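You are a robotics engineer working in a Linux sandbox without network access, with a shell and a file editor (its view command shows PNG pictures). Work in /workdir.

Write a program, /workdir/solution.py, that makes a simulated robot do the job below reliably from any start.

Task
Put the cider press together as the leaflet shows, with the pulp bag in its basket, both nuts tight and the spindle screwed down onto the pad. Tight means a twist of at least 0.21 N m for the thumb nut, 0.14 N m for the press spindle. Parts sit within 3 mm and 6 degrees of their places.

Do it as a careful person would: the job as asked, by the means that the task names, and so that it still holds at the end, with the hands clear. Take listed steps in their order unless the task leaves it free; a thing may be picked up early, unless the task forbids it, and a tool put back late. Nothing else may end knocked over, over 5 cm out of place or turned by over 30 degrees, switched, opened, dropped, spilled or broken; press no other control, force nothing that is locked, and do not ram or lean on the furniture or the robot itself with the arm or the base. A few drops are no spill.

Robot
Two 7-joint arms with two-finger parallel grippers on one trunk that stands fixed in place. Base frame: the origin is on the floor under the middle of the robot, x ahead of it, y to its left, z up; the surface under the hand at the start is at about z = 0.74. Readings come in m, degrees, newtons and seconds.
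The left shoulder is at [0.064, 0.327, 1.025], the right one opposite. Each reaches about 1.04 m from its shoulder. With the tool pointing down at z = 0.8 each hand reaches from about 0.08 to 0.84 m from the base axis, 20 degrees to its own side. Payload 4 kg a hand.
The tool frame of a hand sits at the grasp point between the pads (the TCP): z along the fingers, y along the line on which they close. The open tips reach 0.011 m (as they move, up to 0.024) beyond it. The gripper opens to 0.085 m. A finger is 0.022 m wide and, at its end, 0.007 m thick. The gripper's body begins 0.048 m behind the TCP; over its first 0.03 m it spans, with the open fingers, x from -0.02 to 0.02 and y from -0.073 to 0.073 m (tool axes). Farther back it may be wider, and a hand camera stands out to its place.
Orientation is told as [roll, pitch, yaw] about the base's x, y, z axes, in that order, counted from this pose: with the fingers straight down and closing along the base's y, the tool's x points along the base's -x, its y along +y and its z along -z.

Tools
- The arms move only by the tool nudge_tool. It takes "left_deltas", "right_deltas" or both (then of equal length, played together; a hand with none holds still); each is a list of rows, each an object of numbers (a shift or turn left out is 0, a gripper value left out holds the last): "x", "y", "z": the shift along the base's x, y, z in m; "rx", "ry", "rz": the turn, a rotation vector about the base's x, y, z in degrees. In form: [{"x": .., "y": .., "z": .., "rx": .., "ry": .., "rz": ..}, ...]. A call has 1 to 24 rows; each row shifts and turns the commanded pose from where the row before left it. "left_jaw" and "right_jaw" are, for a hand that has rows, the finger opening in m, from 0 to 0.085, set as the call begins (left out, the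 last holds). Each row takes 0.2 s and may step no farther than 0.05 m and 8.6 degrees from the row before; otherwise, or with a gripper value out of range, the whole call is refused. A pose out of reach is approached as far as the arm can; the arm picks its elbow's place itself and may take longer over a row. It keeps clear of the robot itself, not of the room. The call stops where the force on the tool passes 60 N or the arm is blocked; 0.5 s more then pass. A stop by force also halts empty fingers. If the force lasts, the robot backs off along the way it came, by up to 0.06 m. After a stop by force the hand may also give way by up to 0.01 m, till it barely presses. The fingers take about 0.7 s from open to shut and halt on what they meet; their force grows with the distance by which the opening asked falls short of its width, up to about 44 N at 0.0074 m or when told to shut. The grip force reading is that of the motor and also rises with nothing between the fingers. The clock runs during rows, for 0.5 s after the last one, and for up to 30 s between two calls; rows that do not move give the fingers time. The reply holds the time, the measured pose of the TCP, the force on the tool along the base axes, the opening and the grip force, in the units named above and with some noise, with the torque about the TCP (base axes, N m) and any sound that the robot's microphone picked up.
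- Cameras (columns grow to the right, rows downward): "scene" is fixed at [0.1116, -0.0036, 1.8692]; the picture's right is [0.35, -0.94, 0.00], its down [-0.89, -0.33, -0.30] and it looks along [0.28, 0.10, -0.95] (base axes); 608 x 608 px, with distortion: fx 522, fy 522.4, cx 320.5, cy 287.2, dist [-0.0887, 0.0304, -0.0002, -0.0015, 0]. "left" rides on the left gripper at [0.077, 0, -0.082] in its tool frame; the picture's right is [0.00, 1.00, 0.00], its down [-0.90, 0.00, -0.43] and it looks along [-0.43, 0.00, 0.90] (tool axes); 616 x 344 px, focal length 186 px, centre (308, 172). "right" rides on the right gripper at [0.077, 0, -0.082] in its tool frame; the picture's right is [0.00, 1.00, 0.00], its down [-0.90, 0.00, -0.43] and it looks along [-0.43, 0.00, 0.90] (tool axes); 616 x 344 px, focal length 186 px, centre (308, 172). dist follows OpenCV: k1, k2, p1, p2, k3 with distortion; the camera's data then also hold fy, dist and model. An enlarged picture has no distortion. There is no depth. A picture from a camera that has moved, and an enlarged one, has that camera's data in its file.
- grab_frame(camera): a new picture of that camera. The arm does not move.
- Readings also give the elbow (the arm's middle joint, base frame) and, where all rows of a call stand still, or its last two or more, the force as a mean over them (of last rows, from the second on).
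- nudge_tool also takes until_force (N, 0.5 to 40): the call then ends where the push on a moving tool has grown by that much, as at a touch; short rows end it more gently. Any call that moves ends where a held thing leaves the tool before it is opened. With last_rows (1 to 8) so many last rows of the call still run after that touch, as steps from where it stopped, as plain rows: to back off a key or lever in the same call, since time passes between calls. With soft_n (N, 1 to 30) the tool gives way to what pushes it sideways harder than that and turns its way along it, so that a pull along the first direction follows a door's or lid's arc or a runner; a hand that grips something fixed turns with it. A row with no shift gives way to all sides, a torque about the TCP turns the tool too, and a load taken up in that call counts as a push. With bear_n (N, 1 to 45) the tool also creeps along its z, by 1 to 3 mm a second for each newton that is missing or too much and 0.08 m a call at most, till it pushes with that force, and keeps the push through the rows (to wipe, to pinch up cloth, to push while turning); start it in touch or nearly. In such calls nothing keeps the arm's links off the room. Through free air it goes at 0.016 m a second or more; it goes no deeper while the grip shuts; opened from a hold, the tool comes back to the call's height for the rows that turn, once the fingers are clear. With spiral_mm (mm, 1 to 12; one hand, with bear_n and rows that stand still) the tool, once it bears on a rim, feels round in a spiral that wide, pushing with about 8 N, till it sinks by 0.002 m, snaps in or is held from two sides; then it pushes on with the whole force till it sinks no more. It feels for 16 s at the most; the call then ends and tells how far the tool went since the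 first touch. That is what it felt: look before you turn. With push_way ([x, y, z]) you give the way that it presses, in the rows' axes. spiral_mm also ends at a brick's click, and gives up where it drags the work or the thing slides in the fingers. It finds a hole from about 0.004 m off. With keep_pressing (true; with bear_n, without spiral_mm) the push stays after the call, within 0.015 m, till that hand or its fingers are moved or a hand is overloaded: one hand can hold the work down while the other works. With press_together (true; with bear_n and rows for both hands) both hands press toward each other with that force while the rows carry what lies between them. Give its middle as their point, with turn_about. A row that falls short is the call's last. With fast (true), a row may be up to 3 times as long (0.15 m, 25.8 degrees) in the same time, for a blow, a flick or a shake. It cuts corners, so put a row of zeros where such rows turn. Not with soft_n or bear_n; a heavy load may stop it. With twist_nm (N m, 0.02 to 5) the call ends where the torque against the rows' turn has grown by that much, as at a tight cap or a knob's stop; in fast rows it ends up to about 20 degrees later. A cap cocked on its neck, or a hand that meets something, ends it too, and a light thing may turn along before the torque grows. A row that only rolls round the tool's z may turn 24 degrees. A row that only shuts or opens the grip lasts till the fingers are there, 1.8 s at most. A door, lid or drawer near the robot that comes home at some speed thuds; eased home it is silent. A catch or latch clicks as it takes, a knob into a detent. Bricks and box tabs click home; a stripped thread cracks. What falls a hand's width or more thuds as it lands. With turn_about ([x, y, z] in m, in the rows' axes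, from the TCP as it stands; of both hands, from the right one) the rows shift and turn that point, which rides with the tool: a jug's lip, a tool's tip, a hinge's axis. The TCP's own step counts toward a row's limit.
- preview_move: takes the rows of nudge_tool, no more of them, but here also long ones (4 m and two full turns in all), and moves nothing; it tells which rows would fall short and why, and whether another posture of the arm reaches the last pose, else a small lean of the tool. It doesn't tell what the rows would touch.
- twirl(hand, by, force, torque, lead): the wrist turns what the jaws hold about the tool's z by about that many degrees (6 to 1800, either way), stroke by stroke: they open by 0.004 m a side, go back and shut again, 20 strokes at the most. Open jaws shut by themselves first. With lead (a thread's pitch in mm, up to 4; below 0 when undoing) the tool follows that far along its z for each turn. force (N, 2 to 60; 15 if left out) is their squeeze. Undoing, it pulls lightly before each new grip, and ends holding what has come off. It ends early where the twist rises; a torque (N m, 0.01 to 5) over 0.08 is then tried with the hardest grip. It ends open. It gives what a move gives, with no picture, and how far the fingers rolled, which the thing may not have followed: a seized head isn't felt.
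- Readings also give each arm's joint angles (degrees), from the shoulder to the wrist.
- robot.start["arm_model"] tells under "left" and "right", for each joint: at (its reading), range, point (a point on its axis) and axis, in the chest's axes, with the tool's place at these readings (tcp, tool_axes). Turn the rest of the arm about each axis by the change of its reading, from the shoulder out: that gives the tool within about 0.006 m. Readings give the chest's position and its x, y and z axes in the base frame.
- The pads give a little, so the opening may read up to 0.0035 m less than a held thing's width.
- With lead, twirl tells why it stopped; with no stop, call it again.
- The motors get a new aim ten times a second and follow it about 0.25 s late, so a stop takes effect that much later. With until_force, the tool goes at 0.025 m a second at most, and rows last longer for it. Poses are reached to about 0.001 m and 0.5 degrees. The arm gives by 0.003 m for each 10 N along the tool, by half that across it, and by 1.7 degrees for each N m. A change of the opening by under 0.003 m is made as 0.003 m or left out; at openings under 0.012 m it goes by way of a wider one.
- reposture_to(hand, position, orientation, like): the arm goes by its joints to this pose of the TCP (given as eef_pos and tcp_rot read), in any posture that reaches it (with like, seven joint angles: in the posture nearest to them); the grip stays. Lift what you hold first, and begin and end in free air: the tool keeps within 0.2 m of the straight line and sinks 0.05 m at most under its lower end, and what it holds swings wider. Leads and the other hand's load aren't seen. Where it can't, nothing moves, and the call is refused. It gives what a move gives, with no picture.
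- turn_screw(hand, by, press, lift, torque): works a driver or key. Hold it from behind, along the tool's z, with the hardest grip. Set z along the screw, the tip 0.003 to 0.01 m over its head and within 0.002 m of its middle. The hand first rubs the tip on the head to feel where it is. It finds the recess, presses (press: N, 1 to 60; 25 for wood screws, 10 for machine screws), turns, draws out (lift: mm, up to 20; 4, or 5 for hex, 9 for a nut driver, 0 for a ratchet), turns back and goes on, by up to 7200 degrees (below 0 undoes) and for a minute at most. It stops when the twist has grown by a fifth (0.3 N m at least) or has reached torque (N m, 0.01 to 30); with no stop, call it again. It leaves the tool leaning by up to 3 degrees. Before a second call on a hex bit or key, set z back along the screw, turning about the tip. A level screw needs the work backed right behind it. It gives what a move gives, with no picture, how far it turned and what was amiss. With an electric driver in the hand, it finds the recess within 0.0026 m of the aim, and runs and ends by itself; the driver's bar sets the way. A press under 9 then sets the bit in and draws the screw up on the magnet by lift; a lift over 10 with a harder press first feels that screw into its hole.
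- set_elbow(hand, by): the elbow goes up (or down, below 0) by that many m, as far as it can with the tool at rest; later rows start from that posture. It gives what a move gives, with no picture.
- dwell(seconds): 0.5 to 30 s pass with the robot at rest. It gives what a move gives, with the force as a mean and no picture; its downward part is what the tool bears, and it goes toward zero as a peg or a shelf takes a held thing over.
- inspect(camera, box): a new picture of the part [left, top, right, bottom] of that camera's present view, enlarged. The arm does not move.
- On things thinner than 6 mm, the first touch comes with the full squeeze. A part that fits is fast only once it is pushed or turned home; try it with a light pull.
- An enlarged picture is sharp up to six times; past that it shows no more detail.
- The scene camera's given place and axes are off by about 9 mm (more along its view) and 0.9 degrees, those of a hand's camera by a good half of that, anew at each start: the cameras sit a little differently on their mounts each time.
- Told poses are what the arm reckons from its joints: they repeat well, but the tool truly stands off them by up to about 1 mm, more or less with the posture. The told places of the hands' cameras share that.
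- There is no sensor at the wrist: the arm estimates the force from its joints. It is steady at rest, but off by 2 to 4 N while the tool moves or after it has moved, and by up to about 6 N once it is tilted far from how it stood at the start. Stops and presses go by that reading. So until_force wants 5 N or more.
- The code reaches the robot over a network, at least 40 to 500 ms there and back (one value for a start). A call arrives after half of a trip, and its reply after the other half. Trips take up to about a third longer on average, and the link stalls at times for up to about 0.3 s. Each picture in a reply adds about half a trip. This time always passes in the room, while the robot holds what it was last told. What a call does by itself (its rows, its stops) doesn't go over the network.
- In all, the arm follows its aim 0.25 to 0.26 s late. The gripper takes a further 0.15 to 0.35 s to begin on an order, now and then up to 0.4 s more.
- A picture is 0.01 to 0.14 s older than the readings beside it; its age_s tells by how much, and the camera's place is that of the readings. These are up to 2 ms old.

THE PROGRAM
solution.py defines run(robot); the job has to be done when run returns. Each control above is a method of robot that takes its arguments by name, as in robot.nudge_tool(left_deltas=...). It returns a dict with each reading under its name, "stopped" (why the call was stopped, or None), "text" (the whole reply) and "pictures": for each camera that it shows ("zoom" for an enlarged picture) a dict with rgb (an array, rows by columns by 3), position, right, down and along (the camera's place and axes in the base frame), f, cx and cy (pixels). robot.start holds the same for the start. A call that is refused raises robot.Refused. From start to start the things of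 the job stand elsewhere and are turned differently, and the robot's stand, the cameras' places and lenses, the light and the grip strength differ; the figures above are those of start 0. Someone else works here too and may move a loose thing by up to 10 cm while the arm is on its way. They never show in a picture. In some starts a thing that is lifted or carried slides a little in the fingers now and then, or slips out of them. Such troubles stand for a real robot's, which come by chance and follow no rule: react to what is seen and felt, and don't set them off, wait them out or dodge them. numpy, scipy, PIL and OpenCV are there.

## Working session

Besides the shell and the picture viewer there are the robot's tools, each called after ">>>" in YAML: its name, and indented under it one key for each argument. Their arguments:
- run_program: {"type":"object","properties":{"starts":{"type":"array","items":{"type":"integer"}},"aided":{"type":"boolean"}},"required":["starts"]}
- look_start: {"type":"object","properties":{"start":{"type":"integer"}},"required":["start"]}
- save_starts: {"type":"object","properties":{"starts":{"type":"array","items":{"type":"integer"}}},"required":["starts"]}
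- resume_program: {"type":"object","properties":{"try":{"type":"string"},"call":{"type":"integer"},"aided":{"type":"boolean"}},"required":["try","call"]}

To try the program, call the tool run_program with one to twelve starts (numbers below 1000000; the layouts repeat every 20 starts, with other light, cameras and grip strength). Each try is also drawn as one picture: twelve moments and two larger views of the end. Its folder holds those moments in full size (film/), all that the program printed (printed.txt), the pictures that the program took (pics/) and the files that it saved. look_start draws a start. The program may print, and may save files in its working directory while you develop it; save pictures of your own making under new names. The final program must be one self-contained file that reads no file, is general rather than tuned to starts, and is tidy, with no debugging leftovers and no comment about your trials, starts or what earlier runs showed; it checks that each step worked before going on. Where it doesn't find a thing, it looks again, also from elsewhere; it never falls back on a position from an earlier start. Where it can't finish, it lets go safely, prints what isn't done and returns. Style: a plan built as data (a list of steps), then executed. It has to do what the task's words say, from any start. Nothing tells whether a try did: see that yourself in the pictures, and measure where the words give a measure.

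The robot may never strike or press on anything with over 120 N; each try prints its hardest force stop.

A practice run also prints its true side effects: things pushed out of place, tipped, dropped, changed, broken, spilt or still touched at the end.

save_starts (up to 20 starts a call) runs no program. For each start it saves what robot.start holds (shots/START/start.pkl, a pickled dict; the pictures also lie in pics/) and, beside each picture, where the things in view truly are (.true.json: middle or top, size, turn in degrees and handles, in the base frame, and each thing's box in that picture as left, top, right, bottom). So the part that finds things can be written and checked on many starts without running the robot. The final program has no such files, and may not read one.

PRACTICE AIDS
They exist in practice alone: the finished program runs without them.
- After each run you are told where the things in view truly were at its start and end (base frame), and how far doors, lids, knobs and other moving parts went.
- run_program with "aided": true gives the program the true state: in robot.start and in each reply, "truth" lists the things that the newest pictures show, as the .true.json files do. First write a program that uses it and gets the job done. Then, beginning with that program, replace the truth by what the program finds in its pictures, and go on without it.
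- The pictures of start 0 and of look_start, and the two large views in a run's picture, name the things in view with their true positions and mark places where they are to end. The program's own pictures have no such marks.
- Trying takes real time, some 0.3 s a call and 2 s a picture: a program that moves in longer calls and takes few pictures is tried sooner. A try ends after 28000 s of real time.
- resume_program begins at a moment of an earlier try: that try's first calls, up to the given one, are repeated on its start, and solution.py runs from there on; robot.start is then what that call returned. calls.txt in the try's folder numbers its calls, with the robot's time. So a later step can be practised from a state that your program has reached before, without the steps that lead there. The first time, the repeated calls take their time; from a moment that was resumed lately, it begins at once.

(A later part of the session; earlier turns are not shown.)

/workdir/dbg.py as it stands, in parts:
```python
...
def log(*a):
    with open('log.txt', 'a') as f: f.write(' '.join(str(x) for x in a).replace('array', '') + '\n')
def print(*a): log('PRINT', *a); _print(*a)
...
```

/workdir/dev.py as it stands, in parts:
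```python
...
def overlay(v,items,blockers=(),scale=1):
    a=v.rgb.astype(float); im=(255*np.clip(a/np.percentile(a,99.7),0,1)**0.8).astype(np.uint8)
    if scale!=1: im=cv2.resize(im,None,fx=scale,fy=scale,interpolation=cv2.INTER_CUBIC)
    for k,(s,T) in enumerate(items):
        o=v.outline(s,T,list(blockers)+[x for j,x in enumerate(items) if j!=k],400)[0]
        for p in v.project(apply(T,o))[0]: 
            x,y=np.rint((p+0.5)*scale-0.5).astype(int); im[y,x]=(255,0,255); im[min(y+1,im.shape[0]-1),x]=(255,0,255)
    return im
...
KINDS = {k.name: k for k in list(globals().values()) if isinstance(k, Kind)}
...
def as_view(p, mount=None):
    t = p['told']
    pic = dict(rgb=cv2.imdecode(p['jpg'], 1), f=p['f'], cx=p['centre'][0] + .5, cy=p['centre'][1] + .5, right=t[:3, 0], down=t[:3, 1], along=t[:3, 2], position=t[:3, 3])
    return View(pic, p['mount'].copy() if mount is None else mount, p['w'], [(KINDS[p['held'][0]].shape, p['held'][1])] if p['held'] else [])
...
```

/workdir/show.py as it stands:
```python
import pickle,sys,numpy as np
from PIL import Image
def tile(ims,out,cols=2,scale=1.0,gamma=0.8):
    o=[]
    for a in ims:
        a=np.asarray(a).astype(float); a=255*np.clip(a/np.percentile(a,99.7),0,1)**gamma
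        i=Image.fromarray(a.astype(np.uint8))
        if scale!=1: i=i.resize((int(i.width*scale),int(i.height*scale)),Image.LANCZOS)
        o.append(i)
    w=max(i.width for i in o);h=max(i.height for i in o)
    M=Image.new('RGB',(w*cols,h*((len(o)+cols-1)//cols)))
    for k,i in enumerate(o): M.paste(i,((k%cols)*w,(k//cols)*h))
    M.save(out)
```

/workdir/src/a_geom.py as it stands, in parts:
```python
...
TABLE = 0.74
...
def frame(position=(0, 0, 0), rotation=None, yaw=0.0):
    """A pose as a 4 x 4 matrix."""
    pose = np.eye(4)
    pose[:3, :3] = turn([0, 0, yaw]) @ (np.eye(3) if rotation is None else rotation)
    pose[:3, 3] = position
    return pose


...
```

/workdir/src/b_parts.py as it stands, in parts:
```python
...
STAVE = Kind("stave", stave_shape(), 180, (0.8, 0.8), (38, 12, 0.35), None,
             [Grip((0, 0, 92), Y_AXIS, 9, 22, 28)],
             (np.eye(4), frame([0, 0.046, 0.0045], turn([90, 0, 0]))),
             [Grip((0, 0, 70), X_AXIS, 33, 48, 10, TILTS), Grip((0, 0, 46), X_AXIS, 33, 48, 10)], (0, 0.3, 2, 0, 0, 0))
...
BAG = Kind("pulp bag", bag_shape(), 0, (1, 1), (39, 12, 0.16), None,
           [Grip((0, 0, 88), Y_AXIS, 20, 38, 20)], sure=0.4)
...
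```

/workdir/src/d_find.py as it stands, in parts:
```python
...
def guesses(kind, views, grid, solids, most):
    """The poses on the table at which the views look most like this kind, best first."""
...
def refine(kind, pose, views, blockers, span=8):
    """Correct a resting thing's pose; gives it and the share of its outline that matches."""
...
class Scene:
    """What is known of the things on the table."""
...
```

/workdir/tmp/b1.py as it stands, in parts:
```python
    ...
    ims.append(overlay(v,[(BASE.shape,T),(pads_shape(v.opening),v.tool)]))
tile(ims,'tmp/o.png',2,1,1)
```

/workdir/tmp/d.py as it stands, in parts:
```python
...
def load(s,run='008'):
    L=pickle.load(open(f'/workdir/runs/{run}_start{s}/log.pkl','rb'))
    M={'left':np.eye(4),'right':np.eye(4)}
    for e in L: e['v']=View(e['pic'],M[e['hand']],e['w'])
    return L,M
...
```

>>> run_program:
  starts: [20,21,22,23,24,25,26,27,28,29,30,38]
  aided: true

```text
start 20: the program ran to its end; ended at 1452 s after 708 calls; force stops 0; side effects: none; picture: runs/026_start20/film.png
truly, at the start (base frame, m): press base middle [0.413, 0.1, 0.831], turned -90.0 degrees; pocket ring middle [0.286, 0.373, 0.752], turned -76.0 degrees; stave middle [0.481, 0.507, 0.792], turned -104.0 degrees; stave middle [0.465, 0.444, 0.792], turned -104.0 degrees; stave middle [0.449, 0.38, 0.792], turned -104.0 degrees; stave middle [0.432, 0.316, 0.792], turned -104.0 degrees; stave middle [0.525, 0.496, 0.792], turned -104.0 degrees; stave middle [0.509, 0.432, 0.792], turned -104.0 degrees; stave middle [0.492, 0.368, 0.792], turned -104.0 degrees; stave middle [0.476, 0.305, 0.792], turned -104.0 degrees; top hoop middle [0.364, -0.138, 0.75], turned -96.0 degrees; pulp bag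 middle [0.273, 0.518, 0.784], turned 0.0 degrees; pressing plate middle [0.43, -0.383, 0.755], turned 52.0 degrees; pressure pad middle [0.256, 0.187, 0.748], turned -144.0 degrees; cross beam middle [0.571, -0.203, 0.748], turned -84.0 degrees; thumb nut middle [0.297, -0.275, 0.747], turned -77.0 degrees
truly, at the end (base frame, m): press base middle [0.413, 0.1, 0.831], turned -90.0 degrees; pocket ring middle [0.424, 0.1, 0.788], turned -90.0 degrees; stave middle [0.474, 0.121, 0.826], turned 112.0 degrees; stave middle [0.446, 0.15, 0.826], turned 157.0 degrees; stave middle [0.404, 0.151, 0.826], turned 22.0 degrees; stave middle [0.375, 0.122, 0.826], turned 67.0 degrees; stave middle [0.374, 0.08, 0.826], turned 112.0 degrees; stave middle [0.403, 0.051, 0.826], turned 157.0 degrees; stave middle [0.445, 0.051, 0.826], turned 22.0 degrees; stave middle [0.474, 0.08, 0.826], turned 67.0 degrees; top hoop middle [0.423, 0.1, 0.864], turned -91.0 degrees; pulp bag middle [0.424, 0.101, 0.826], turned -75.0 degrees; pressing plate middle [0.424, 0.101, 0.863], turned 117.0 degrees; pressure pad middle [0.424, 0.101, 0.88], turned -142.0 degrees; cross beam middle [0.425, 0.101, 0.904], turned -90.0 degrees; thumb nut middle [0.425, 0.218, 0.919], turned 52.0 degrees
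put the pulp bag in the basket: the pulp bag does not sit right
put the pulp bag in the basket: the pulp bag slipped out of the fingers
set the pressure pad on the plate: the pressure pad slipped out of the fingers
lay the cross beam over the studs: the cross beam slipped out of the fingers
The press is put together.

start 21: the program ran to its end; ended at 609 s after 357 calls; force stops 0; side effects: none; picture: runs/026_start21/film.png
truly, at the start (base frame, m): press base middle [0.401, 0.096, 0.831], turned -90.0 degrees; pocket ring middle [0.238, 0.376, 0.752], turned 77.0 degrees; stave middle [0.42, 0.524, 0.792], turned -96.0 degrees; stave middle [0.413, 0.459, 0.792], turned -96.0 degrees; stave middle [0.406, 0.393, 0.792], turned -96.0 degrees; stave middle [0.398, 0.328, 0.792], turned -96.0 degrees; stave middle [0.465, 0.519, 0.792], turned -96.0 degrees; stave middle [0.458, 0.454, 0.792], turned -96.0 degrees; stave middle [0.45, 0.388, 0.792], turned -96.0 degrees; stave middle [0.443, 0.323, 0.792], turned -96.0 degrees; top hoop middle [0.326, -0.152, 0.75], turned -107.0 degrees; pulp bag middle [0.277, 0.621, 0.784], turned 48.0 degrees; pressing plate middle [0.299, -0.322, 0.755], turned -28.0 degrees; pressure pad middle [0.582, 0.214, 0.748], turned 46.0 degrees; cross beam middle [0.509, -0.253, 0.748], turned -97.0 degrees; thumb nut middle [0.542, 0.093, 0.747], turned 148.0 degrees
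truly, at the end (base frame, m): press base middle [0.401, 0.096, 0.831], turned -90.0 degrees; pocket ring middle [0.413, 0.096, 0.788], turned 1.0 degrees; stave middle [0.463, 0.076, 0.826], turned -112.0 degrees; stave middle [0.463, 0.117, 0.826], turned 113.0 degrees; stave middle [0.433, 0.146, 0.826], turned -21.0 degrees; stave middle [0.391, 0.145, 0.826], turned -157.0 degrees; stave middle [0.362, 0.116, 0.826], turned 69.0 degrees; stave middle [0.363, 0.075, 0.826], turned -67.0 degrees; stave middle [0.393, 0.046, 0.826], turned -22.0 degrees; stave middle [0.433, 0.047, 0.826], turned -157.0 degrees; top hoop middle [0.413, 0.097, 0.864], turned -89.0 degrees; pulp bag middle [0.277, 0.621, 0.784], turned 48.0 degrees; pressing plate middle [0.299, -0.322, 0.755], turned -28.0 degrees; pressure pad middle [0.582, 0.214, 0.748], turned 46.0 degrees; cross beam middle [0.509, -0.253, 0.748], turned -97.0 degrees; thumb nut middle [0.542, 0.093, 0.747], turned 148.0 degrees
put the pulp bag in the basket: the pulp bag is not where it should be
put the pulp bag in the basket: the pulp bag is not where it should be
put the pulp bag in the basket: the pulp bag is not where it should be
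put the pulp bag in the basket: the pulp bag is not where it should be
put the pulp bag in the basket: the pulp bag is not where it should be
Stopped: the pulp bag is not where it should be. Not done: put the pulp bag in the basket; lay the pressing plate on the bag; set the pressure pad on the plate; lay the cross beam over the studs; start the first thumb nut on its thread; tighten the first thumb nut; start the second thumb nut on its thread; tighten the second thumb nut; start the spindle on its thread; tighten the spindle; take the hands away

start 22: the program ran to its end; ended at 1483 s after 700 calls; force stops 0; side effects: none; picture: runs/026_start22/film.png
truly, at the start (base frame, m): press base middle [0.468, -0.018, 0.831], turned -10.0 degrees; pocket ring middle [0.371, 0.243, 0.752], turned -95.0 degrees; stave middle [0.579, 0.439, 0.792], turned -110.0 degrees; stave middle [0.556, 0.377, 0.792], turned -110.0 degrees; stave middle [0.534, 0.315, 0.792], turned -110.0 degrees; stave middle [0.512, 0.253, 0.792], turned -110.0 degrees; stave middle [0.621, 0.424, 0.792], turned -110.0 degrees; stave middle [0.599, 0.362, 0.792], turned -110.0 degrees; stave middle [0.577, 0.3, 0.792], turned -110.0 degrees; stave middle [0.554, 0.238, 0.792], turned -110.0 degrees; top hoop middle [0.412, -0.245, 0.75], turned -93.0 degrees; pulp bag middle [0.396, 0.433, 0.784], turned -26.0 degrees; pressing plate middle [0.363, -0.474, 0.755], turned -65.0 degrees; pressure pad middle [0.678, -0.006, 0.748], turned -82.0 degrees; cross beam middle [0.554, -0.414, 0.748], turned 101.0 degrees; thumb nut middle [0.773, -0.32, 0.747], turned 170.0 degrees
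truly, at the end (base frame, m): press base middle [0.468, -0.018, 0.831], turned -10.0 degrees; pocket ring middle [0.471, -0.008, 0.788], turned -100.0 degrees; stave middle [0.523, 0.004, 0.826], turned 103.0 degrees; stave middle [0.499, 0.038, 0.826], turned 148.0 degrees; stave middle [0.459, 0.045, 0.826], turned 13.0 degrees; stave middle [0.425, 0.021, 0.826], turned -122.0 degrees; stave middle [0.418, -0.02, 0.826], turned 103.0 degrees; stave middle [0.442, -0.053, 0.826], turned -32.0 degrees; stave middle [0.483, -0.06, 0.826], turned 12.0 degrees; stave middle [0.516, -0.037, 0.826], turned -122.0 degrees; top hoop middle [0.47, -0.007, 0.864], turned -55.0 degrees; pulp bag middle [0.47, -0.006, 0.826], turned -81.0 degrees; pressing plate middle [0.47, -0.008, 0.863], turned 0.0 degrees; pressure pad middle [0.47, -0.008, 0.88], turned -62.0 degrees; cross beam middle [0.47, -0.008, 0.904], turned -10.0 degrees; thumb nut middle [0.587, -0.027, 0.919], turned -15.0 degrees
set the pocket ring round the boss: the pocket ring is not where it should be
The press is put together.

start 23: the program ran to its end; ended at 1391 s after 871 calls; force stops 0; side effects: none; picture: runs/026_start23/film.png
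truly, at the start (base frame, m): press base middle [0.389, 0.109, 0.831], turned -171.0 degrees; pocket ring middle [0.295, 0.325, 0.752], turned -100.0 degrees; stave middle [0.474, 0.563, 0.792], turned -98.0 degrees; stave middle [0.465, 0.498, 0.792], turned -98.0 degrees; stave middle [0.456, 0.432, 0.792], turned -98.0 degrees; stave middle [0.447, 0.367, 0.792], turned -98.0 degrees; stave middle [0.519, 0.557, 0.792], turned -98.0 degrees; stave middle [0.509, 0.492, 0.792], turned -98.0 degrees; stave middle [0.5, 0.426, 0.792], turned -98.0 degrees; stave middle [0.491, 0.361, 0.792], turned -98.0 degrees; top hoop middle [0.338, -0.134, 0.75], turned -169.0 degrees; pulp bag middle [0.334, 0.503, 0.784], turned 76.0 degrees; pressing plate middle [0.405, -0.36, 0.755], turned 90.0 degrees; pressure pad middle [0.491, -0.1, 0.748], turned -90.0 degrees; cross beam middle [0.571, -0.188, 0.748], turned 82.0 degrees; thumb nut middle [0.624, 0.016, 0.747], turned 57.0 degrees
truly, at the end (base frame, m): 
put the pulp bag in the basket: the pulp bag slipped out of the fingers
start the second thumb nut on its thread: the thumb nut slipped out of the fingers
start the second thumb nut on its thread: the thumb nut does not go into its place
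start the second thumb nut on its thread: the thumb nut does not go into its place
start the second thumb nut on its thread: the thumb nut slipped out of the fingers
start the second thumb nut on its thread: the thumb nut slipped out of the fingers
start the second thumb nut on its thread: the thumb nut slipped out of the fingers
start the second thumb nut on its thread: the thumb nut does not go into its place
start the second thumb nut on its thread: the thumb nut does not go into its place
Stopped: the thumb nut does not go into its place. Not done: start the second thumb nut on its thread; tighten the second thumb nut; start the spindle on its thread; tighten the spindle; take the hands away

start 24: the program ran to its end; ended at 1329 s after 643 calls; force stops 0; side effects: none; picture: runs/026_start24/film.png
truly, at the start (base frame, m): press base middle [0.397, -0.035, 0.831], turned 179.0 degrees; pocket ring middle [0.341, 0.22, 0.752], turned -82.0 degrees; stave middle [0.475, 0.375, 0.792], turned -91.0 degrees; stave middle [0.474, 0.309, 0.792], turned -91.0 degrees; stave middle [0.474, 0.243, 0.792], turned -91.0 degrees; stave middle [0.473, 0.177, 0.792], turned -91.0 degrees; stave middle [0.52, 0.375, 0.792], turned -91.0 degrees; stave middle [0.519, 0.309, 0.792], turned -91.0 degrees; stave middle [0.519, 0.243, 0.792], turned -91.0 degrees; stave middle [0.518, 0.177, 0.792], turned -91.0 degrees; top hoop middle [0.388, -0.29, 0.75], turned 79.0 degrees; pulp bag middle [0.333, 0.401, 0.784], turned -51.0 degrees; pressing plate middle [0.338, -0.518, 0.755], turned -56.0 degrees; pressure pad middle [0.639, -0.162, 0.748], turned 69.0 degrees; cross beam middle [0.529, -0.312, 0.748], turned -81.0 degrees; thumb nut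 middle [0.62, -0.306, 0.747], turned -24.0 degrees
truly, at the end (base frame, m): press base middle [0.397, -0.035, 0.831], turned 179.0 degrees; pocket ring middle [0.396, -0.047, 0.788], turned -91.0 degrees; stave middle [0.446, -0.027, 0.826], turned -69.0 degrees; stave middle [0.418, 0.003, 0.826], turned -24.0 degrees; stave middle [0.377, 0.003, 0.826], turned -159.0 degrees; stave middle [0.347, -0.025, 0.826], turned -114.0 degrees; stave middle [0.346, -0.066, 0.826], turned -69.0 degrees; stave middle [0.375, -0.096, 0.826], turned -24.0 degrees; stave middle [0.416, -0.097, 0.826], turned -159.0 degrees; stave middle [0.445, -0.069, 0.826], turned -114.0 degrees; top hoop middle [0.396, -0.047, 0.864], turned 134.0 degrees; pulp bag middle [0.397, -0.046, 0.826], turned -113.0 degrees; pressing plate middle [0.398, -0.046, 0.863], turned 18.0 degrees; pressure pad middle [0.398, -0.047, 0.88], turned 82.0 degrees; cross beam middle [0.396, -0.046, 0.904], turned 178.0 degrees; thumb nut middle [0.279, -0.043, 0.919], turned 120.0 degrees
The press is put together.

start 25: the program ran to its end; ended at 1422 s after 669 calls; force stops 0; side effects: none; picture: runs/026_start25/film.png
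truly, at the start (base frame, m): press base middle [0.427, 0.003, 0.831], turned 177.0 degrees; pocket ring middle [0.299, 0.27, 0.752], turned 80.0 degrees; stave middle [0.433, 0.439, 0.792], turned -94.0 degrees; stave middle [0.429, 0.373, 0.792], turned -94.0 degrees; stave middle [0.424, 0.307, 0.792], turned -94.0 degrees; stave middle [0.42, 0.242, 0.792], turned -94.0 degrees; stave middle [0.478, 0.436, 0.792], turned -94.0 degrees; stave middle [0.474, 0.37, 0.792], turned -94.0 degrees; stave middle [0.469, 0.304, 0.792], turned -94.0 degrees; stave middle [0.465, 0.239, 0.792], turned -94.0 degrees; top hoop middle [0.327, -0.25, 0.75], turned -85.0 degrees; pulp bag middle [0.317, 0.452, 0.784], turned -118.0 degrees; pressing plate middle [0.388, -0.429, 0.755], turned -29.0 degrees; pressure pad middle [0.506, -0.228, 0.748], turned -180.0 degrees; cross beam middle [0.591, -0.306, 0.748], turned -176.0 degrees; thumb nut middle [0.632, -0.391, 0.747], turned -143.0 degrees
truly, at the end (base frame, m): press base middle [0.427, 0.003, 0.831], turned 177.0 degrees; pocket ring middle [0.427, -0.009, 0.788], turned 43.0 degrees; stave middle [0.478, 0.009, 0.826], turned -69.0 degrees; stave middle [0.45, 0.039, 0.826], turned -25.0 degrees; stave middle [0.409, 0.041, 0.826], turned 21.0 degrees; stave middle [0.378, 0.013, 0.826], turned -115.0 degrees; stave middle [0.376, -0.029, 0.826], turned -69.0 degrees; stave middle [0.404, -0.058, 0.826], turned -25.0 degrees; stave middle [0.446, -0.06, 0.826], turned 20.0 degrees; stave middle [0.476, -0.032, 0.826], turned -115.0 degrees; top hoop middle [0.427, -0.009, 0.864], turned -47.0 degrees; pulp bag middle [0.427, -0.008, 0.826], turned 180.0 degrees; pressing plate middle [0.427, -0.009, 0.863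], turned 28.0 degrees; pressure pad middle [0.427, -0.009, 0.88], turned -137.0 degrees; cross beam middle [0.427, -0.009, 0.904], turned 178.0 degrees; thumb nut middle [0.309, -0.004, 0.919], turned 3.0 degrees
The press is put together.

start 26: the program ran to its end; ended at 1241 s after 603 calls; force stops 0; side effects: none; picture: runs/026_start26/film.png
truly, at the start (base frame, m): press base middle [0.489, -0.04, 0.831], turned -94.0 degrees; pocket ring middle [0.369, 0.233, 0.752], turned 116.0 degrees; stave middle [0.505, 0.36, 0.792], turned -86.0 degrees; stave middle [0.509, 0.294, 0.792], turned -86.0 degrees; stave middle [0.514, 0.228, 0.792], turned -86.0 degrees; stave middle [0.518, 0.162, 0.792], turned -86.0 degrees; stave middle [0.55, 0.363, 0.792], turned -86.0 degrees; stave middle [0.554, 0.297, 0.792], turned -86.0 degrees; stave middle [0.558, 0.231, 0.792], turned -86.0 degrees; stave middle [0.563, 0.165, 0.792], turned -86.0 degrees; top hoop middle [0.442, -0.285, 0.75], turned -91.0 degrees; pulp bag middle [0.304, 0.393, 0.784], turned 90.0 degrees; pressing plate middle [0.385, -0.503, 0.755], turned 169.0 degrees; pressure pad middle [0.29, -0.063, 0.748], turned -162.0 degrees; cross beam middle [0.565, -0.334, 0.748], turned -88.0 degrees; thumb nut middle [0.701, -0.368, 0.747], turned -29.0 degrees
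truly, at the end (base frame, m): press base middle [0.489, -0.04, 0.831], turned -94.0 degrees; pocket ring middle [0.501, -0.04, 0.788], turned 86.0 degrees; stave middle [0.552, -0.024, 0.826], turned -71.0 degrees; stave middle [0.525, 0.008, 0.826], turned -26.0 degrees; stave middle [0.484, 0.011, 0.826], turned 19.0 degrees; stave middle [0.453, -0.016, 0.826], turned 64.0 degrees; stave middle [0.45, -0.058, 0.826], turned -72.0 degrees; stave middle [0.477, -0.089, 0.826], turned -27.0 degrees; stave middle [0.519, -0.092, 0.826], turned 19.0 degrees; stave middle [0.549, -0.065, 0.826], turned -116.0 degrees; top hoop middle [0.501, -0.04, 0.864], turned -49.0 degrees; pulp bag middle [0.5, -0.041, 0.826], turned 41.0 degrees; pressing plate middle [0.501, -0.04, 0.863], turned -138.0 degrees; pressure pad middle [0.501, -0.04, 0.88], turned 179.0 degrees; cross beam middle [0.501, -0.039, 0.904], turned -94.0 degrees; thumb nut middle [0.492, -0.158, 0.919], turned 123.0 degrees
The press is put together.

start 27: the program ran to its end; ended at 1314 s after 639 calls; force stops 0; side effects: none; picture: runs/026_start27/film.png
truly, at the start (base frame, m): press base middle [0.471, -0.012, 0.831], turned 19.0 degrees; pocket ring middle [0.373, 0.247, 0.752], turned -122.0 degrees; stave middle [0.529, 0.424, 0.792], turned -92.0 degrees; stave middle [0.527, 0.358, 0.792], turned -92.0 degrees; stave middle [0.525, 0.292, 0.792], turned -92.0 degrees; stave middle [0.523, 0.226, 0.792], turned -92.0 degrees; stave middle [0.574, 0.422, 0.792], turned -92.0 degrees; stave middle [0.572, 0.356, 0.792], turned -92.0 degrees; stave middle [0.57, 0.29, 0.792], turned -92.0 degrees; stave middle [0.568, 0.225, 0.792], turned -92.0 degrees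; top hoop middle [0.359, -0.309, 0.75], turned 1.0 degrees; pulp bag middle [0.407, 0.46, 0.784], turned -45.0 degrees; pressing plate middle [0.321, -0.473, 0.755], turned 18.0 degrees; pressure pad middle [0.473, -0.345, 0.748], turned 175.0 degrees; cross beam middle [0.627, -0.332, 0.748], turned 44.0 degrees; thumb nut middle [0.44, -0.504, 0.747], turned -145.0 degrees
truly, at the end (base frame, m): press base middle [0.471, -0.012, 0.831], turned 19.0 degrees; pocket ring middle [0.467, -0.002, 0.788], turned -116.0 degrees; stave middle [0.508, 0.034, 0.826], turned -49.0 degrees; stave middle [0.471, 0.052, 0.826], turned -3.0 degrees; stave middle [0.432, 0.038, 0.826], turned -139.0 degrees; stave middle [0.413, 0.001, 0.826], turned -95.0 degrees; stave middle [0.427, -0.038, 0.826], turned -49.0 degrees; stave middle [0.464, -0.056, 0.826], turned -4.0 degrees; stave middle [0.503, -0.043, 0.826], turned -139.0 degrees; stave middle [0.521, -0.006, 0.826], turned -94.0 degrees; top hoop middle [0.467, -0.001, 0.864], turned 19.0 degrees; pulp bag middle [0.468, 0.0, 0.826], turned -101.0 degrees; pressing plate middle [0.469, -0.001, 0.863], turned 82.0 degrees; pressure pad middle [0.469, -0.002, 0.88], turned -151.0 degrees; cross beam middle [0.468, -0.001, 0.904], turned 19.0 degrees; thumb nut middle [0.356, -0.039, 0.919], turned 21.0 degrees
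The press is put together.

start 28: the program ran to its end; ended at 1456 s after 659 calls; force stops 0; side effects: none; picture: runs/026_start28/film.png
truly, at the start (base frame, m): press base middle [0.479, 0.065, 0.831], turned 15.0 degrees; pocket ring middle [0.428, 0.301, 0.752], turned 13.0 degrees; stave middle [0.619, 0.455, 0.792], turned -86.0 degrees; stave middle [0.624, 0.39, 0.792], turned -86.0 degrees; stave middle [0.628, 0.324, 0.792], turned -86.0 degrees; stave middle [0.633, 0.258, 0.792], turned -86.0 degrees; stave middle [0.664, 0.458, 0.792], turned -86.0 degrees; stave middle [0.668, 0.393, 0.792], turned -86.0 degrees; stave middle [0.673, 0.327, 0.792], turned -86.0 degrees; stave middle [0.677, 0.261, 0.792], turned -86.0 degrees; top hoop middle [0.463, -0.181, 0.75], turned -168.0 degrees; pulp bag middle [0.421, 0.469, 0.784], turned 135.0 degrees; pressing plate middle [0.442, -0.378, 0.755], turned -173.0 degrees; pressure pad middle [0.556, -0.404, 0.748], turned -140.0 degrees; cross beam middle [0.643, -0.22, 0.748], turned -85.0 degrees; thumb nut middle [0.68, 0.081, 0.747], turned -119.0 degrees
truly, at the end (base frame, m): press base middle [0.479, 0.065, 0.831], turned 15.0 degrees; pocket ring middle [0.476, 0.075, 0.788], turned -30.0 degrees; stave middle [0.53, 0.068, 0.826], turned -98.0 degrees; stave middle [0.519, 0.107, 0.826], turned -53.0 degrees; stave middle [0.484, 0.129, 0.826], turned -8.0 degrees; stave middle [0.443, 0.118, 0.826], turned -143.0 degrees; stave middle [0.422, 0.083, 0.826], turned -97.0 degrees; stave middle [0.433, 0.043, 0.826], turned -53.0 degrees; stave middle [0.468, 0.021, 0.826], turned -8.0 degrees; stave middle [0.508, 0.032, 0.826], turned -143.0 degrees;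 top hoop middle [0.476, 0.074, 0.864], turned -120.0 degrees; pulp bag middle [0.476, 0.075, 0.826], turned 75.0 degrees; pressing plate middle [0.476, 0.076, 0.863], turned -114.0 degrees; pressure pad middle [0.476, 0.077, 0.88], turned -80.0 degrees; cross beam middle [0.476, 0.076, 0.904], turned -165.0 degrees; thumb nut middle [0.59, 0.106, 0.919], turned 21.0 degrees
stand stave 5 in its pocket: the stave slipped out of the fingers
The press is put together.

start 29: the program ran to its end; ended at 1326 s after 608 calls; force stops 0; side effects: none; picture: runs/026_start29/film.png
truly, at the start (base frame, m): press base middle [0.356, 0.057, 0.831], turned -95.0 degrees; pocket ring middle [0.338, 0.3, 0.752], turned -73.0 degrees; stave middle [0.488, 0.455, 0.792], turned -92.0 degrees; stave middle [0.486, 0.389, 0.792], turned -92.0 degrees; stave middle [0.484, 0.323, 0.792], turned -92.0 degrees; stave middle [0.483, 0.257, 0.792], turned -92.0 degrees; stave middle [0.533, 0.453, 0.792], turned -92.0 degrees; stave middle [0.531, 0.387, 0.792], turned -92.0 degrees; stave middle [0.529, 0.321, 0.792], turned -92.0 degrees; stave middle [0.528, 0.255, 0.792], turned -92.0 degrees; top hoop middle [0.345, -0.195, 0.75], turned -95.0 degrees; pulp bag middle [0.386, 0.484, 0.784], turned 156.0 degrees; pressing plate middle [0.419, -0.454, 0.755], turned -73.0 degrees; pressure pad middle [0.327, -0.325, 0.748], turned -164.0 degrees; cross beam middle [0.594, -0.37, 0.748], turned -63.0 degrees; thumb nut middle [0.492, -0.123, 0.747], turned 78.0 degrees
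truly, at the end (base frame, m): press base middle [0.356, 0.057, 0.831], turned -96.0 degrees; pocket ring middle [0.367, 0.055, 0.788], turned -141.0 degrees; stave middle [0.414, 0.03, 0.826], turned -118.0 degrees; stave middle [0.418, 0.071, 0.826], turned -73.0 degrees; stave middle [0.392, 0.103, 0.826], turned -29.0 degrees; stave middle [0.351, 0.106, 0.826], turned 17.0 degrees; stave middle [0.319, 0.08, 0.826], turned -118.0 degrees; stave middle [0.315, 0.039, 0.826], turned -73.0 degrees; stave middle [0.341, 0.007, 0.826], turned -28.0 degrees; stave middle [0.382, 0.003, 0.826], turned 17.0 degrees; top hoop middle [0.367, 0.054, 0.864], turned -95.0 degrees; pulp bag middle [0.366, 0.056, 0.826], turned 91.0 degrees; pressing plate middle [0.366, 0.056, 0.863], turned -5.0 degrees; pressure pad middle [0.366, 0.055, 0.88], turned -125.0 degrees; cross beam middle [0.367, 0.057, 0.904], turned 84.0 degrees; thumb nut middle [0.378, 0.173, 0.919], turned -142.0 degrees
The press is put together.

start 30: the program ran to its end; ended at 1634 s after 678 calls; force stops 0; side effects: none; picture: runs/026_start30/film.png
truly, at the start (base frame, m): press base middle [0.433, 0.052, 0.831], turned 161.0 degrees; pocket ring middle [0.367, 0.336, 0.752], turned -97.0 degrees; stave middle [0.488, 0.444, 0.792], turned -89.0 degrees; stave middle [0.489, 0.378, 0.792], turned -89.0 degrees; stave middle [0.49, 0.312, 0.792], turned -89.0 degrees; stave middle [0.491, 0.246, 0.792], turned -89.0 degrees; stave middle [0.533, 0.445, 0.792], turned -89.0 degrees; stave middle [0.534, 0.379, 0.792], turned -89.0 degrees; stave middle [0.535, 0.313, 0.792], turned -89.0 degrees; stave middle [0.536, 0.247, 0.792], turned -89.0 degrees; top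 hoop middle [0.361, -0.181, 0.75], turned -92.0 degrees; pulp bag middle [0.702, 0.371, 0.784], turned -87.0 degrees; pressing plate middle [0.385, -0.415, 0.755], turned -177.0 degrees; pressure pad middle [0.484, -0.189, 0.748], turned -43.0 degrees; cross beam middle [0.616, -0.248, 0.748], turned -91.0 degrees; thumb nut middle [0.492, -0.272, 0.747], turned 118.0 degrees
truly, at the end (base frame, m): press base middle [0.433, 0.052, 0.831], turned 161.0 degrees; pocket ring middle [0.43, 0.04, 0.788], turned -154.0 degrees; stave middle [0.484, 0.043, 0.826], turned -87.0 degrees; stave middle [0.466, 0.08, 0.826], turned -42.0 degrees; stave middle [0.427, 0.094, 0.826], turned 3.0 degrees; stave middle [0.389, 0.076, 0.826], turned -132.0 degrees; stave middle [0.375, 0.037, 0.826], turned -87.0 degrees; stave middle [0.394, 0.0, 0.826], turned -42.0 degrees; stave middle [0.433, -0.014, 0.826], turned 3.0 degrees; stave middle [0.47, 0.004, 0.826], turned -132.0 degrees; top hoop middle [0.429, 0.04, 0.864], turned -65.0 degrees; pulp bag middle [0.43, 0.041, 0.826], turned -137.0 degrees; pressing plate middle [0.429, 0.041, 0.863], turned -122.0 degrees; pressure pad middle [0.429, 0.04, 0.88], turned -17.0 degrees; cross beam middle [0.428, 0.041, 0.904], turned 161.0 degrees; thumb nut middle [0.318, 0.08, 0.919], turned -104.0 degrees
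The press is put together.

start 38: the program ran to its end; ended at 1287 s after 598 calls; force stops 0; side effects: none; picture: runs/026_start38/film.png
truly, at the start (base frame, m): press base middle [0.414, 0.1, 0.831], turned -90.0 degrees; pocket ring middle [0.28, 0.376, 0.752], turned 12.0 degrees; stave middle [0.42, 0.543, 0.792], turned -95.0 degrees; stave middle [0.415, 0.477, 0.792], turned -95.0 degrees; stave middle [0.41, 0.412, 0.792], turned -95.0 degrees; stave middle [0.404, 0.346, 0.792], turned -95.0 degrees; stave middle [0.465, 0.54, 0.792], turned -95.0 degrees; stave middle [0.46, 0.474, 0.792], turned -95.0 degrees; stave middle [0.455, 0.408, 0.792], turned -95.0 degrees; stave middle [0.449, 0.342, 0.792], turned -95.0 degrees; top hoop middle [0.324, -0.149, 0.75], turned -101.0 degrees; pulp bag middle [0.291, 0.536, 0.784], turned -123.0 degrees; pressing plate middle [0.335, -0.354, 0.755], turned 177.0 degrees; pressure pad middle [0.468, -0.159, 0.748], turned 18.0 degrees; cross beam middle [0.554, -0.124, 0.748], turned -89.0 degrees; thumb nut middle [0.574, 0.076, 0.747], turned 102.0 degrees
truly, at the end (base frame, m): press base middle [0.413, 0.1, 0.831], turned -90.0 degrees; pocket ring middle [0.425, 0.1, 0.788], turned 1.0 degrees; stave middle [0.474, 0.122, 0.826], turned -66.0 degrees; stave middle [0.444, 0.15, 0.826], turned 159.0 degrees; stave middle [0.404, 0.149, 0.826], turned 24.0 degrees; stave middle [0.374, 0.119, 0.826], turned -111.0 degrees; stave middle [0.375, 0.078, 0.826], turned -66.0 degrees; stave middle [0.405, 0.049, 0.826], turned -21.0 degrees; stave middle [0.447, 0.051, 0.826], turned 24.0 degrees; stave middle [0.475, 0.08, 0.826], turned -111.0 degrees; top hoop middle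 [0.424, 0.099, 0.864], turned -88.0 degrees; pulp bag middle [0.425, 0.1, 0.826], turned 162.0 degrees; pressing plate middle [0.424, 0.101, 0.863], turned -123.0 degrees; pressure pad middle [0.423, 0.101, 0.88], turned 48.0 degrees; cross beam middle [0.425, 0.1, 0.904], turned -90.0 degrees; thumb nut middle [0.425, -0.018, 0.919], turned -128.0 degrees
The press is put together.
```

```bash
cd /workdir; ./S 026_start21 11 150 | head -40; grep FOUND runs/026_start21/log.txt | cut -c1-150; grep -E "^CAL|calfit" runs/026_start21/log.txt
```

```text
STEP 11 put the pulp bag in the basket after call 287 cpu 45
CHOOSE pulp bag right (0, 0, 88) yaw -165 lean 0 final 0.1s
 refine pulp bag [7.3 7.9 0. 0. 0. 0. ] 0.35
 refine pulp bag [0.4 4.1 0. 0. 0. 0. ] 0.26
 refine pulp bag [-4.9 -1.6 0. 0. 0. 0. ] 0.42
 refine pulp bag [-3.9 -9.2 0. 0. 0. 0. ] 0.24
PRINT put the pulp bag in the basket: the pulp bag is not where it should be
 refine pulp bag [6.6 5.8 0. 0. 0. 0. ] 0.42
 refine pulp bag [-6.4 8.7 0. 0. 0. 0. ] 0.39
 refine pulp bag [ 7.5 15.8 0. 0. 0. 0. ] 0.31
SEEK pulp bag [ 0.699 -0.414 0.74 ] 0 0 true-est [-422. 1035.4 0. ] yaw 0 tilt 0 c [0.277, 0.621, 0.784]
CHOOSE pulp bag right (0, 0, 88) yaw -150 lean 8 final 0.1s
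 refine pulp bag [ 1.8 -1.3 0. 0. 0. 0. ] 0.42
 refine pulp bag [-3.9 4.5 0. 0. 0. 0. ] 0.41
 refine pulp bag [-3.7 -3.2 0. 0. 0. 0. ] 0.33
 refine pulp bag [-0.3 -0.2 0. 0. 0. 0. ] 0.31
LOCATE pulp bag [ 1.8 -1.3 0. 0. 0. 0. ] true-est [-423.9 1036.8 0. ] yaw 0 tilt 0 c [0.277, 0.621, 0.784] 0.2s
PRINT put the pulp bag in the basket: the pulp bag is not where it should be
 refine pulp bag [-0.8 8. 0. 0. 0. 0. ] 0.46
 refine pulp bag [1.1 0.1 0. 0. 0. 0. ] 0.31
 refine pulp bag [-6.9 -1.5 0. 0. 0. 0. ] 0.32
SEEK pulp bag [ 0.7 -0.417 0.74 ] 0 0 true-est [-423.1 1037.8 0. ] yaw 0 tilt 0 c [0.277, 0.621, 0.784]
CHOOSE pulp bag right (0, 0, 88) yaw 180 lean 8 final 0.1s
 refine pulp bag [ 2.2 -1.7 0. 0. 0. 0. ] 0.4
 refine pulp bag [-6.6 7.1 0. 0. 0. 0. ] 0.39
 refine pulp bag [7. 6.7 0. 0. 0. 0. ] 0.28
 refine pulp bag [-1.3 3.9 0. 0. 0. 0. ] 0.28
LOCATE pulp bag [ 2.2 -1.7 0. 0. 0. 0. ] true-est [-425.3 1039.5 0. ] yaw 0 tilt 0 c [0.277, 0.621, 0.784] 0.2s
PRINT put the pulp bag in the basket: the pulp bag is not where it should be
 refine pulp bag [2.5 7. 0. 0. 0. 0. ] 0.5
 refine pulp bag [-7.7 -2. 0. 0. 0. 0. ] 0.31
 refine pulp bag [-6.6 -3.5 0. 0. 0. 0. ] 0.2
SEEK pulp bag [ 0.696 -0.421 0.74 ] 0 0 true-est [-418.8 1041.6 0. ] yaw 0 tilt 0 c [0.277, 0.621, 0.784]
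CHOOSE pulp bag right (0, 0, 88) yaw 165 lean 0 final 0.1s
 refine pulp bag [ 6.7 -1.4 0. 0. 0. 0. ] 0.48
 refine pulp bag [-2.1 -7.3 0. 0. 0. 0. ] 0.48
 refine pulp bag [-6.4 -7.2 0. 0. 0. 0. ] 0.21
LOCATE pulp bag [ 6.7 -1.4 0. 0. 0. 0. ] true-est [-425.5 1043. 0. ] yaw 0 tilt 0 c [0.277, 0.621, 0.784] 0.2s
PRINT put the pulp bag in the basket: the pulp bag is not where it should be
 refine pulp bag [5.6 4.5 0. 0. 0. 0. ] 0.48
   calfit 0.68
CAL left [-2.8  5.   4.1 -0.1 -0.2 -0.7] [-0.11 -0.22 -0.65] 5.2s
   calfit 0.78
CAL right [-3.   2.3 -6.9 -0.1 -0.2  0.1] [-0.11 -0.18  0.11] 5.5s
```

```bash
cd /workdir && ./S 026_start23 17 140 | grep -v "refine\|LINEUP" | head -70
```

```text
STEP 17 start the second thumb nut on its thread after call 482 cpu 54
CHOOSE thumb nut left (0, 0, 14) yaw 120 lean 0 final 0.1s
#484 repost r p=[420.2 -449.9 1079.6] e=[0.2 0.1 -0.4][0. 0.1 -0.2] F=[-2 1 1] Tz=-0.12 w=44.4 q7=104
LOCATE thumb nut [0.9 0.5 0. 0. 0. 0. ] true-est [-1. 0.3 0. ] yaw 0 tilt 0 c [0.624, 0.016, 0.747] 0.1s
#493 l 18r[-340.6,43.3,167.4,0.1,0,143.3] p=[534.5 27.5 898.6] e=[250.8 -31.7 -64.8][0.5 0.1 -105.1] F=[-1 -1 -1] Tz=-0.12 w=0 q7=-16 STOP=t
PRINT start the second thumb nut on its thread: the thumb nut slipped out of the fingers
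SEEK thumb nut [0.59 0.007 0.74 ] 0 0 true-est [0.4 0.6 0. ] yaw 0 tilt 180 c [0.59, 0.008, 0.747]
CHOOSE thumb nut left (0, 0, 14) yaw 120 lean 0 final 0.1s
LOCATE thumb nut [ 0.9 -0.6 0. 0. 0. 0. ] true-est [-0.5 1.3 0. ] yaw 0 tilt 180 c [0.59, 0.008, 0.747] 0.1s
HOLD 0.3s [-1.6 0.1 4.8 -0. -0. 0. ] true-est [-0.6 0.6 4.2] yaw 0.3 tilt 180 c [0.267, 0.067, 0.943] PRIOR true-est [-0.7 -1. -0.6] yaw 0.3
 fit mark [0.1 0. 0. 0. 0. 0. ] 0.71
#523 l 6r[0,0,-14.0,0,0,0] uf=10 p=[275. 81.2 943.6] e=[-0.6 0.4 -0.5][-0. -0. 0.3] F=[0 -2 0] Tz=0.23 w=28.8 q7=-130
LOWER True [ 0.1 -0.2 -5.9]
#524 l 12r[0.9,-2.6,0,0,0,-90] bear_n=5 p=[276. 78.6 935.4] e=[-0.6 0.3 -8.7][0.2 0.1 0.3] F=[-1 0 2] Tz=-0.03 w=28.1 q7=-44
#525 l 12r[-2.6,-0.9,0,0,0,-90] bear_n=5 p=[274. 78.1 935.3] e=[0. 0.8 -0.1][0.3 -0.3 -0. ] F=[-1 0 7] Tz=0.09 w=26.9 q7=41
#526 l 12r[-0.9,2.6,0,0,0,-90] bear_n=5 p=[272.9 79.5 935.2] e=[-0.1 -0.4 -0.1][-0.2 0. -0.3] F=[-2 -2 9] Tz=0.21 w=26.9 q7=125
#528 l 10r[0,0,9.0,0,0,0] uf=7 p=[272.3 79.9 943.4] e=[-0.7 0. -2.8][-0.4 0.1 -0.1] F=[2 -3 -4] Tz=0.14 w=26.9 q7=126
THREAD False [-0.9 0.1 1.4]
HOLD 0.3s [-0.2 0. -1.9 0. -0. -0. ] true-est [-0.2 1.1 4.2] yaw -0.2 tilt 180 c [0.267, 0.067, 0.951] PRIOR true-est [-0.3 0.9 6. ] yaw -0.
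 fit mark [-0.1 -0.1 0. 0. 0. 0. ] 0.69
#544 l 6r[0,0,-14.0,0,0,0] uf=10 p=[274.6 81.4 941.9] e=[-1.4 -0.2 0.2][-0.2 -0.3 0. ] F=[0 -2 0] Tz=0.15 w=26.9 q7=-132
LOWER True [-0.3 -0.1 -5.7]
#545 l 12r[0.9,-4.1,0,0,0,-90] bear_n=5 p=[275.4 79. 935.2] e=[-1.5 1.5 -6.5][-0.1 0.2 0. ] F=[-2 1 2] Tz=0.23 w=26.9 q7=-46
#546 l 12r[-4.1,-0.9,0,0,0,-90] bear_n=5 p=[273.6 77.6 935.4] e=[0.8 1.1 0.2][0.3 -0.1 -0.1] F=[5 2 4] Tz=0.2 w=26.9 q7=38
#547 l 12r[-0.9,4.1,0,0,0,-90] bear_n=5 p=[272.5 79. 935.1] e=[0.6 -1.6 -0.3][0.1 -0.6 0. ] F=[2 -2 5] Tz=0.37 w=26.9 q7=118
#549 l 10r[0,0,9.0,0,0,0] uf=7 p=[271.9 79.5 943.2] e=[-0. -1.1 -2.9][-0.1 -0.8 -0.1] F=[4 -3 -4] Tz=0.17 w=26.9 q7=119
THREAD False [-0.7 -0.4 3.1]
HOLD 0.2s [-0.1 -0. 0.1 -0. 0. -0. ] true-est [-0.1 1.6 4.7] yaw -0.3 tilt 180 c [0.268, 0.067, 0.949] PRIOR true-est [-0.1 1.5 4.6] yaw -0.
 fit mark [-0. 0.1 0. 0. 0. 0. ] 0.67
#565 l 6r[0,0,-14.0,0,0,0] uf=10 p=[275. 81.3 941.8] e=[-0.2 -0. -0.4][0. 0.2 0.3] F=[0 -1 0] Tz=0.24 w=26.9 q7=-133
LOWER True [ 0.1 -0.3 -5.9]
#566 l 12r[2.0,-3.0,0,0,0,-90] bear_n=5 p=[276.1 78.5 935.1] e=[-1.1 0.2 -7.1][0.6 -0.2 0.1] F=[-3 1 5] Tz=0.12 w=26.9 q7=-48
#567 l 12r[-3.0,-2.0,0,0,0,-90] bear_n=5 p=[273.9 76.9 935.1] e=[-0.3 0.5 0. ][-0.1 -0.2 -0. ] F=[1 2 3] Tz=-0.05 w=26.9 q7=36
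#568 l 12r[-2.0,3.0,0,0,0,-90] bear_n=5 p=[272.3 79. 935.2] e=[0.1 -0.4 0.1][-0.1 -0.1 -0.3] F=[-1 0 6] Tz=0.08 w=26.9 q7=115
#570 l 10r[0,0,9.0,0,0,0] uf=7 p=[272.1 79.1 944.2] e=[-0.1 -0.3 -2. ][0. -0.1 -0. ] F=[0 -2 -2] Tz=0.12 w=26.9 q7=116
THREAD False [-0.5 -0.7 4. ]
PRINT start the second thumb nut on its thread: the thumb nut does not go into its place
HOLD 0.2s [ 0.5 0. -0.8 -0. 0. -0. ] true-est [-0.3 0.6 4.3] yaw 0.1 tilt 180 c [0.339, -0.13, 0.767] PRIOR true-est [-0.3 0.1 5.1] yaw 0.1
#580 l 5r[0,0,-11.0,0,0,0] uf=10 p=[339.8 -131.8 762.9] e=[-0.2 0.2 1.5][-0.1 -0.2 -0.1] F=[-2 -1 4] Tz=0.05 w=26.9 q7=17
LOWER True [-0.2 0.2 -4.5]
CHOOSE thumb nut right (0, 0, 14) yaw -120 lean 0 final 0.0s
#584 repost l p=[420.3 450.1 1079.9] e=[0.3 0.1 -0.1][-0.2 -0.1 0.1] F=[-1 -2 -1] Tz=0.09 w=43.9 q7=105
LOCATE thumb nut [-0.7 -0.3 0. 0. 0. 0. ] true-est [-0.1 -0.3 4.5] yaw 0.1 tilt 180 c [0.339, -0.13, 0.747] 0.1s
HOLD 0.2s [ 0.4 0.1 -0.4 0. -0. 0. ] true-est [-0.9 -1.1 3.9] yaw -0.1 tilt 180 c [0.288, 0.079, 0.949] PRIOR true-est [-1.3 -1.2 4.3] yaw -
 fit mark [-0.1 -0. 0. 0. 0. 0. ] 0.58
#606 r 6r[0,0,-14.0,0,0,0] uf=10 p=[274.7 80.2 944.1] e=[-0.3 -1.6 0.6][0.1 0.3 0.3] F=[-2 0 0] Tz=0.07 w=28.8 q7=108
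LOWER True [-0.1 -0.4 -5. ]
#607 r 12r[1.0,-2.6,0,0,0,-90] bear_n=5 p=[275.6 77.8 936.4] e=[-0.4 -1.4 -7.1][0.2 -0. 0.1] F=[0 2 5] Tz=0 w=26.9 q7=31
#608 r 12r[-2.6,-1.0,0,0,0,-90] bear_n=5 p=[272.6 78.7 936.2] e=[-0.8 0.4 -0.2][0.4 -0. 0.2] F=[-2 6 3] Tz=-0.05 w=26.9 q7=-46
#609 r 12r[-1.0,2.6,0,0,0,-90] bear_n=5 p=[272.9 81.5 936.2] e=[0.5 0.6 0. ][0.4 -0.1 0.2] F=[0 5 4] Tz=-0.09 w=26.9 q7=-126
#611 r 10r[0,0,9.0,0,0,0] uf=7 p=[272.8 81.6 943.1] e=[0.4 0.7 -4.1][0.3 -0.3 0.1] F=[2 6 -2] Tz=0.07 w=26.9 q7=-127
THREAD False [-1.8 0.3 1.5]
HOLD 0.2s [ 1.1 -0. -1.3 -0. -0. 0. ] true-est [-1. -1. 3.5] yaw -0.1 tilt 179 c [0.287, 0.081, 0.95] PRIOR true-est [-2. -1.4 4.7] yaw -0.1
 fit mark [-0.1 0. 0. 0. 0. 0. ] 0.61
#626 r 6r[0,0,-14.0,0,0,0] uf=10 p=[276.3 81.4 941.4] e=[0.5 0.4 -0.5][0.1 -0.1 0. ] F=[-2 0 2] Tz=0.01 w=26.9 q7=110
LOWER True [ 0.5 0.4 -6.5]
#627 r 12r[-0.7,-1.1,0,0,0,-90] bear_n=5 p=[275.3 78.9 936.3] e=[0.3 -1. -5.6][-0.2 -0. -0.3] F=[-4 -5 5] Tz=-0.01 w=26.9 q7=33
#628 r 12r[-1.1,0.7,0,0,0,-90] bear_n=5 p=[273.2 80.1 936.1] e=[-0.8 -0.5 -0.2][-0.1 0.4 0. ] F=[-5 -4 3] Tz=-0.06 w=26.9 q7=-45
#629 r 12r[0.7,1.1,0,0,0,-90] bear_n=5 p=[274.3 82.4 936.1] e=[-0.4 0.7 0. ][0.3 0.1 -0.1] F=[-4 -1 8] Tz=-0.01 w=26.9 q7=-125
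#631 r 10r[0,0,9.0,0,0,0] uf=7 p=[274.1 81.8 943.9] e=[-0.6 0.1 -3.2][0.2 0.2 -0.1] F=[-3 1 1] Tz=-0.13 w=26.9 q7=-125
THREAD False [-0.3 -0.6 3.5]
HOLD 0.2s [-0. 0. 0.8 -0. -0. 0. ] true-est [-1.1 -1.2 3.3] yaw -0.4 tilt 180 c [0.287, 0.08, 0.947] PRIOR true-est [-1.1 -1.2 2.5] yaw -0.4
 fit mark [-0. -0. 0. 0. 0. 0.] 0.61
#648 r 6r[0,0,-14.0,0,0,0] uf=10 p=[275.9 81.4 943.1] e=[-0.6 -0.8 -0.1][-0.4 0.2 0.5] F=[-2 1 0] Tz=-0.1 w=26.9 q7=112
LOWER True [-0.1 0.4 -5.6]
#649 r 12r[-0.5,-3.4,0,0,0,-90] bear_n=5 p=[275.3 78.6 937.5] e=[-0.6 -0.1 -5.7][0.5 -0.1 0. ] F=[1 3 6] Tz=-0.05 w=26.9 q7=35
#650 r 12r[-3.4,0.5,0,0,0,-90] bear_n=5 p=[272.5 79.1 937.5] e=[-0. -0.2 0. ][0.4 -0.4 0.2] F=[0 3 7] Tz=-0.05 w=26.9 q7=-44
#651 r 12r[0.5,3.4,0,0,0,-90] bear_n=5 p=[273.3 81.4 937.3] e=[0.2 -1.3 -0.2][-0.1 -0.3 0.2] F=[0 0 8] Tz=-0.02 w=26.9 q7=-124
#653 r 10r[0,0,9.0,0,0,0] uf=7 p=[272.8 81.7 946.6] e=[-0.3 -1. -1.7][-0.1 -0.3 0.2] F=[-1 1 1] Tz=-0.13 w=26.9 q7=-124
THREAD False [-1.6 -0.8 5.4]
```

```bash
cd /workdir && cat > tmp/c7.py <<'E'
from dev import *
D=pickle.load(open('runs/026_start21/log.pkl','rb')); sn=D['snaps'][1]; M={'left':sn['arms'][0]['mount'],'right':sn['arms'][1]['mount']}
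P=[p for p in D['pics'] if p['n']<=sn['n'] and abs((p['told'])[2,3]-1.14)<0.01]
V=[as_view(p,M[p['hand']]) for p in P]; print(len(V))
T=[(KINDS[t[0]],t[1]) for t in sn['things']]
for k,X in T:
    if k is not STAVE: print(k.name,X[:2,3])
bl=[(a.shape,b) for a,b in T[:[k for k,_ in T].index(BAG)]]
for s,g in guesses(BAG,V,Scene.area,bl,6): print(round(s,2),g[:2,3],refine(BAG,g,V,bl)[1])
print(refine(BAG,frame([0.277,0.621,TABLE]),V,bl))
tile([overlay(v,[(k.shape,X) for k,X in T]) for v in V],'tmp/o.png',2,1,1)
E
./py tmp/c7.py
```

```text
10
press base [0.4129 0.0963]
leaflet [0.6599 0.1431]
rack [0.4322 0.425 ]
cross beam [ 0.5104 -0.2526]
pocket ring [0.2381 0.3769]
top hoop [ 0.3271 -0.1516]
pressing plate [ 0.2996 -0.321 ]
pulp bag [ 0.6894 -0.4202]
apple [ 0.768 -0.409]
apple [ 0.729 -0.322]
apple [ 0.582 -0.658]
apple [ 0.777 -0.646]
apple [ 0.501 -0.658]
thumb nut [ 0.585  -0.1225]
thumb nut [0.5435 0.0933]
pressure pad [0.5824 0.2149]
spindle [0.571  0.3335]
0.97 [ 0.678 -0.421] 0.44506509344916745
0.81 [ 0.771 -0.406] 0.4209986962269463
0.77 [ 0.741 -0.319] 0.41170439985525537
0.74 [0.306 0.605] 0.4245750937927199
0.7 [ 0.795 -0.652] 0.2621949912798023
0.59 [ 0.579 -0.661] 0.22274862613895166
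(array([[1.    , 0.    , 0.    , 0.2759],
       [0.    , 1.    , 0.    , 0.6218],
       [0.    , 0.    , 1.    , 0.74  ],
       [0.    , 0.    , 0.    , 1.    ]]), 0.6499609561817384)
```

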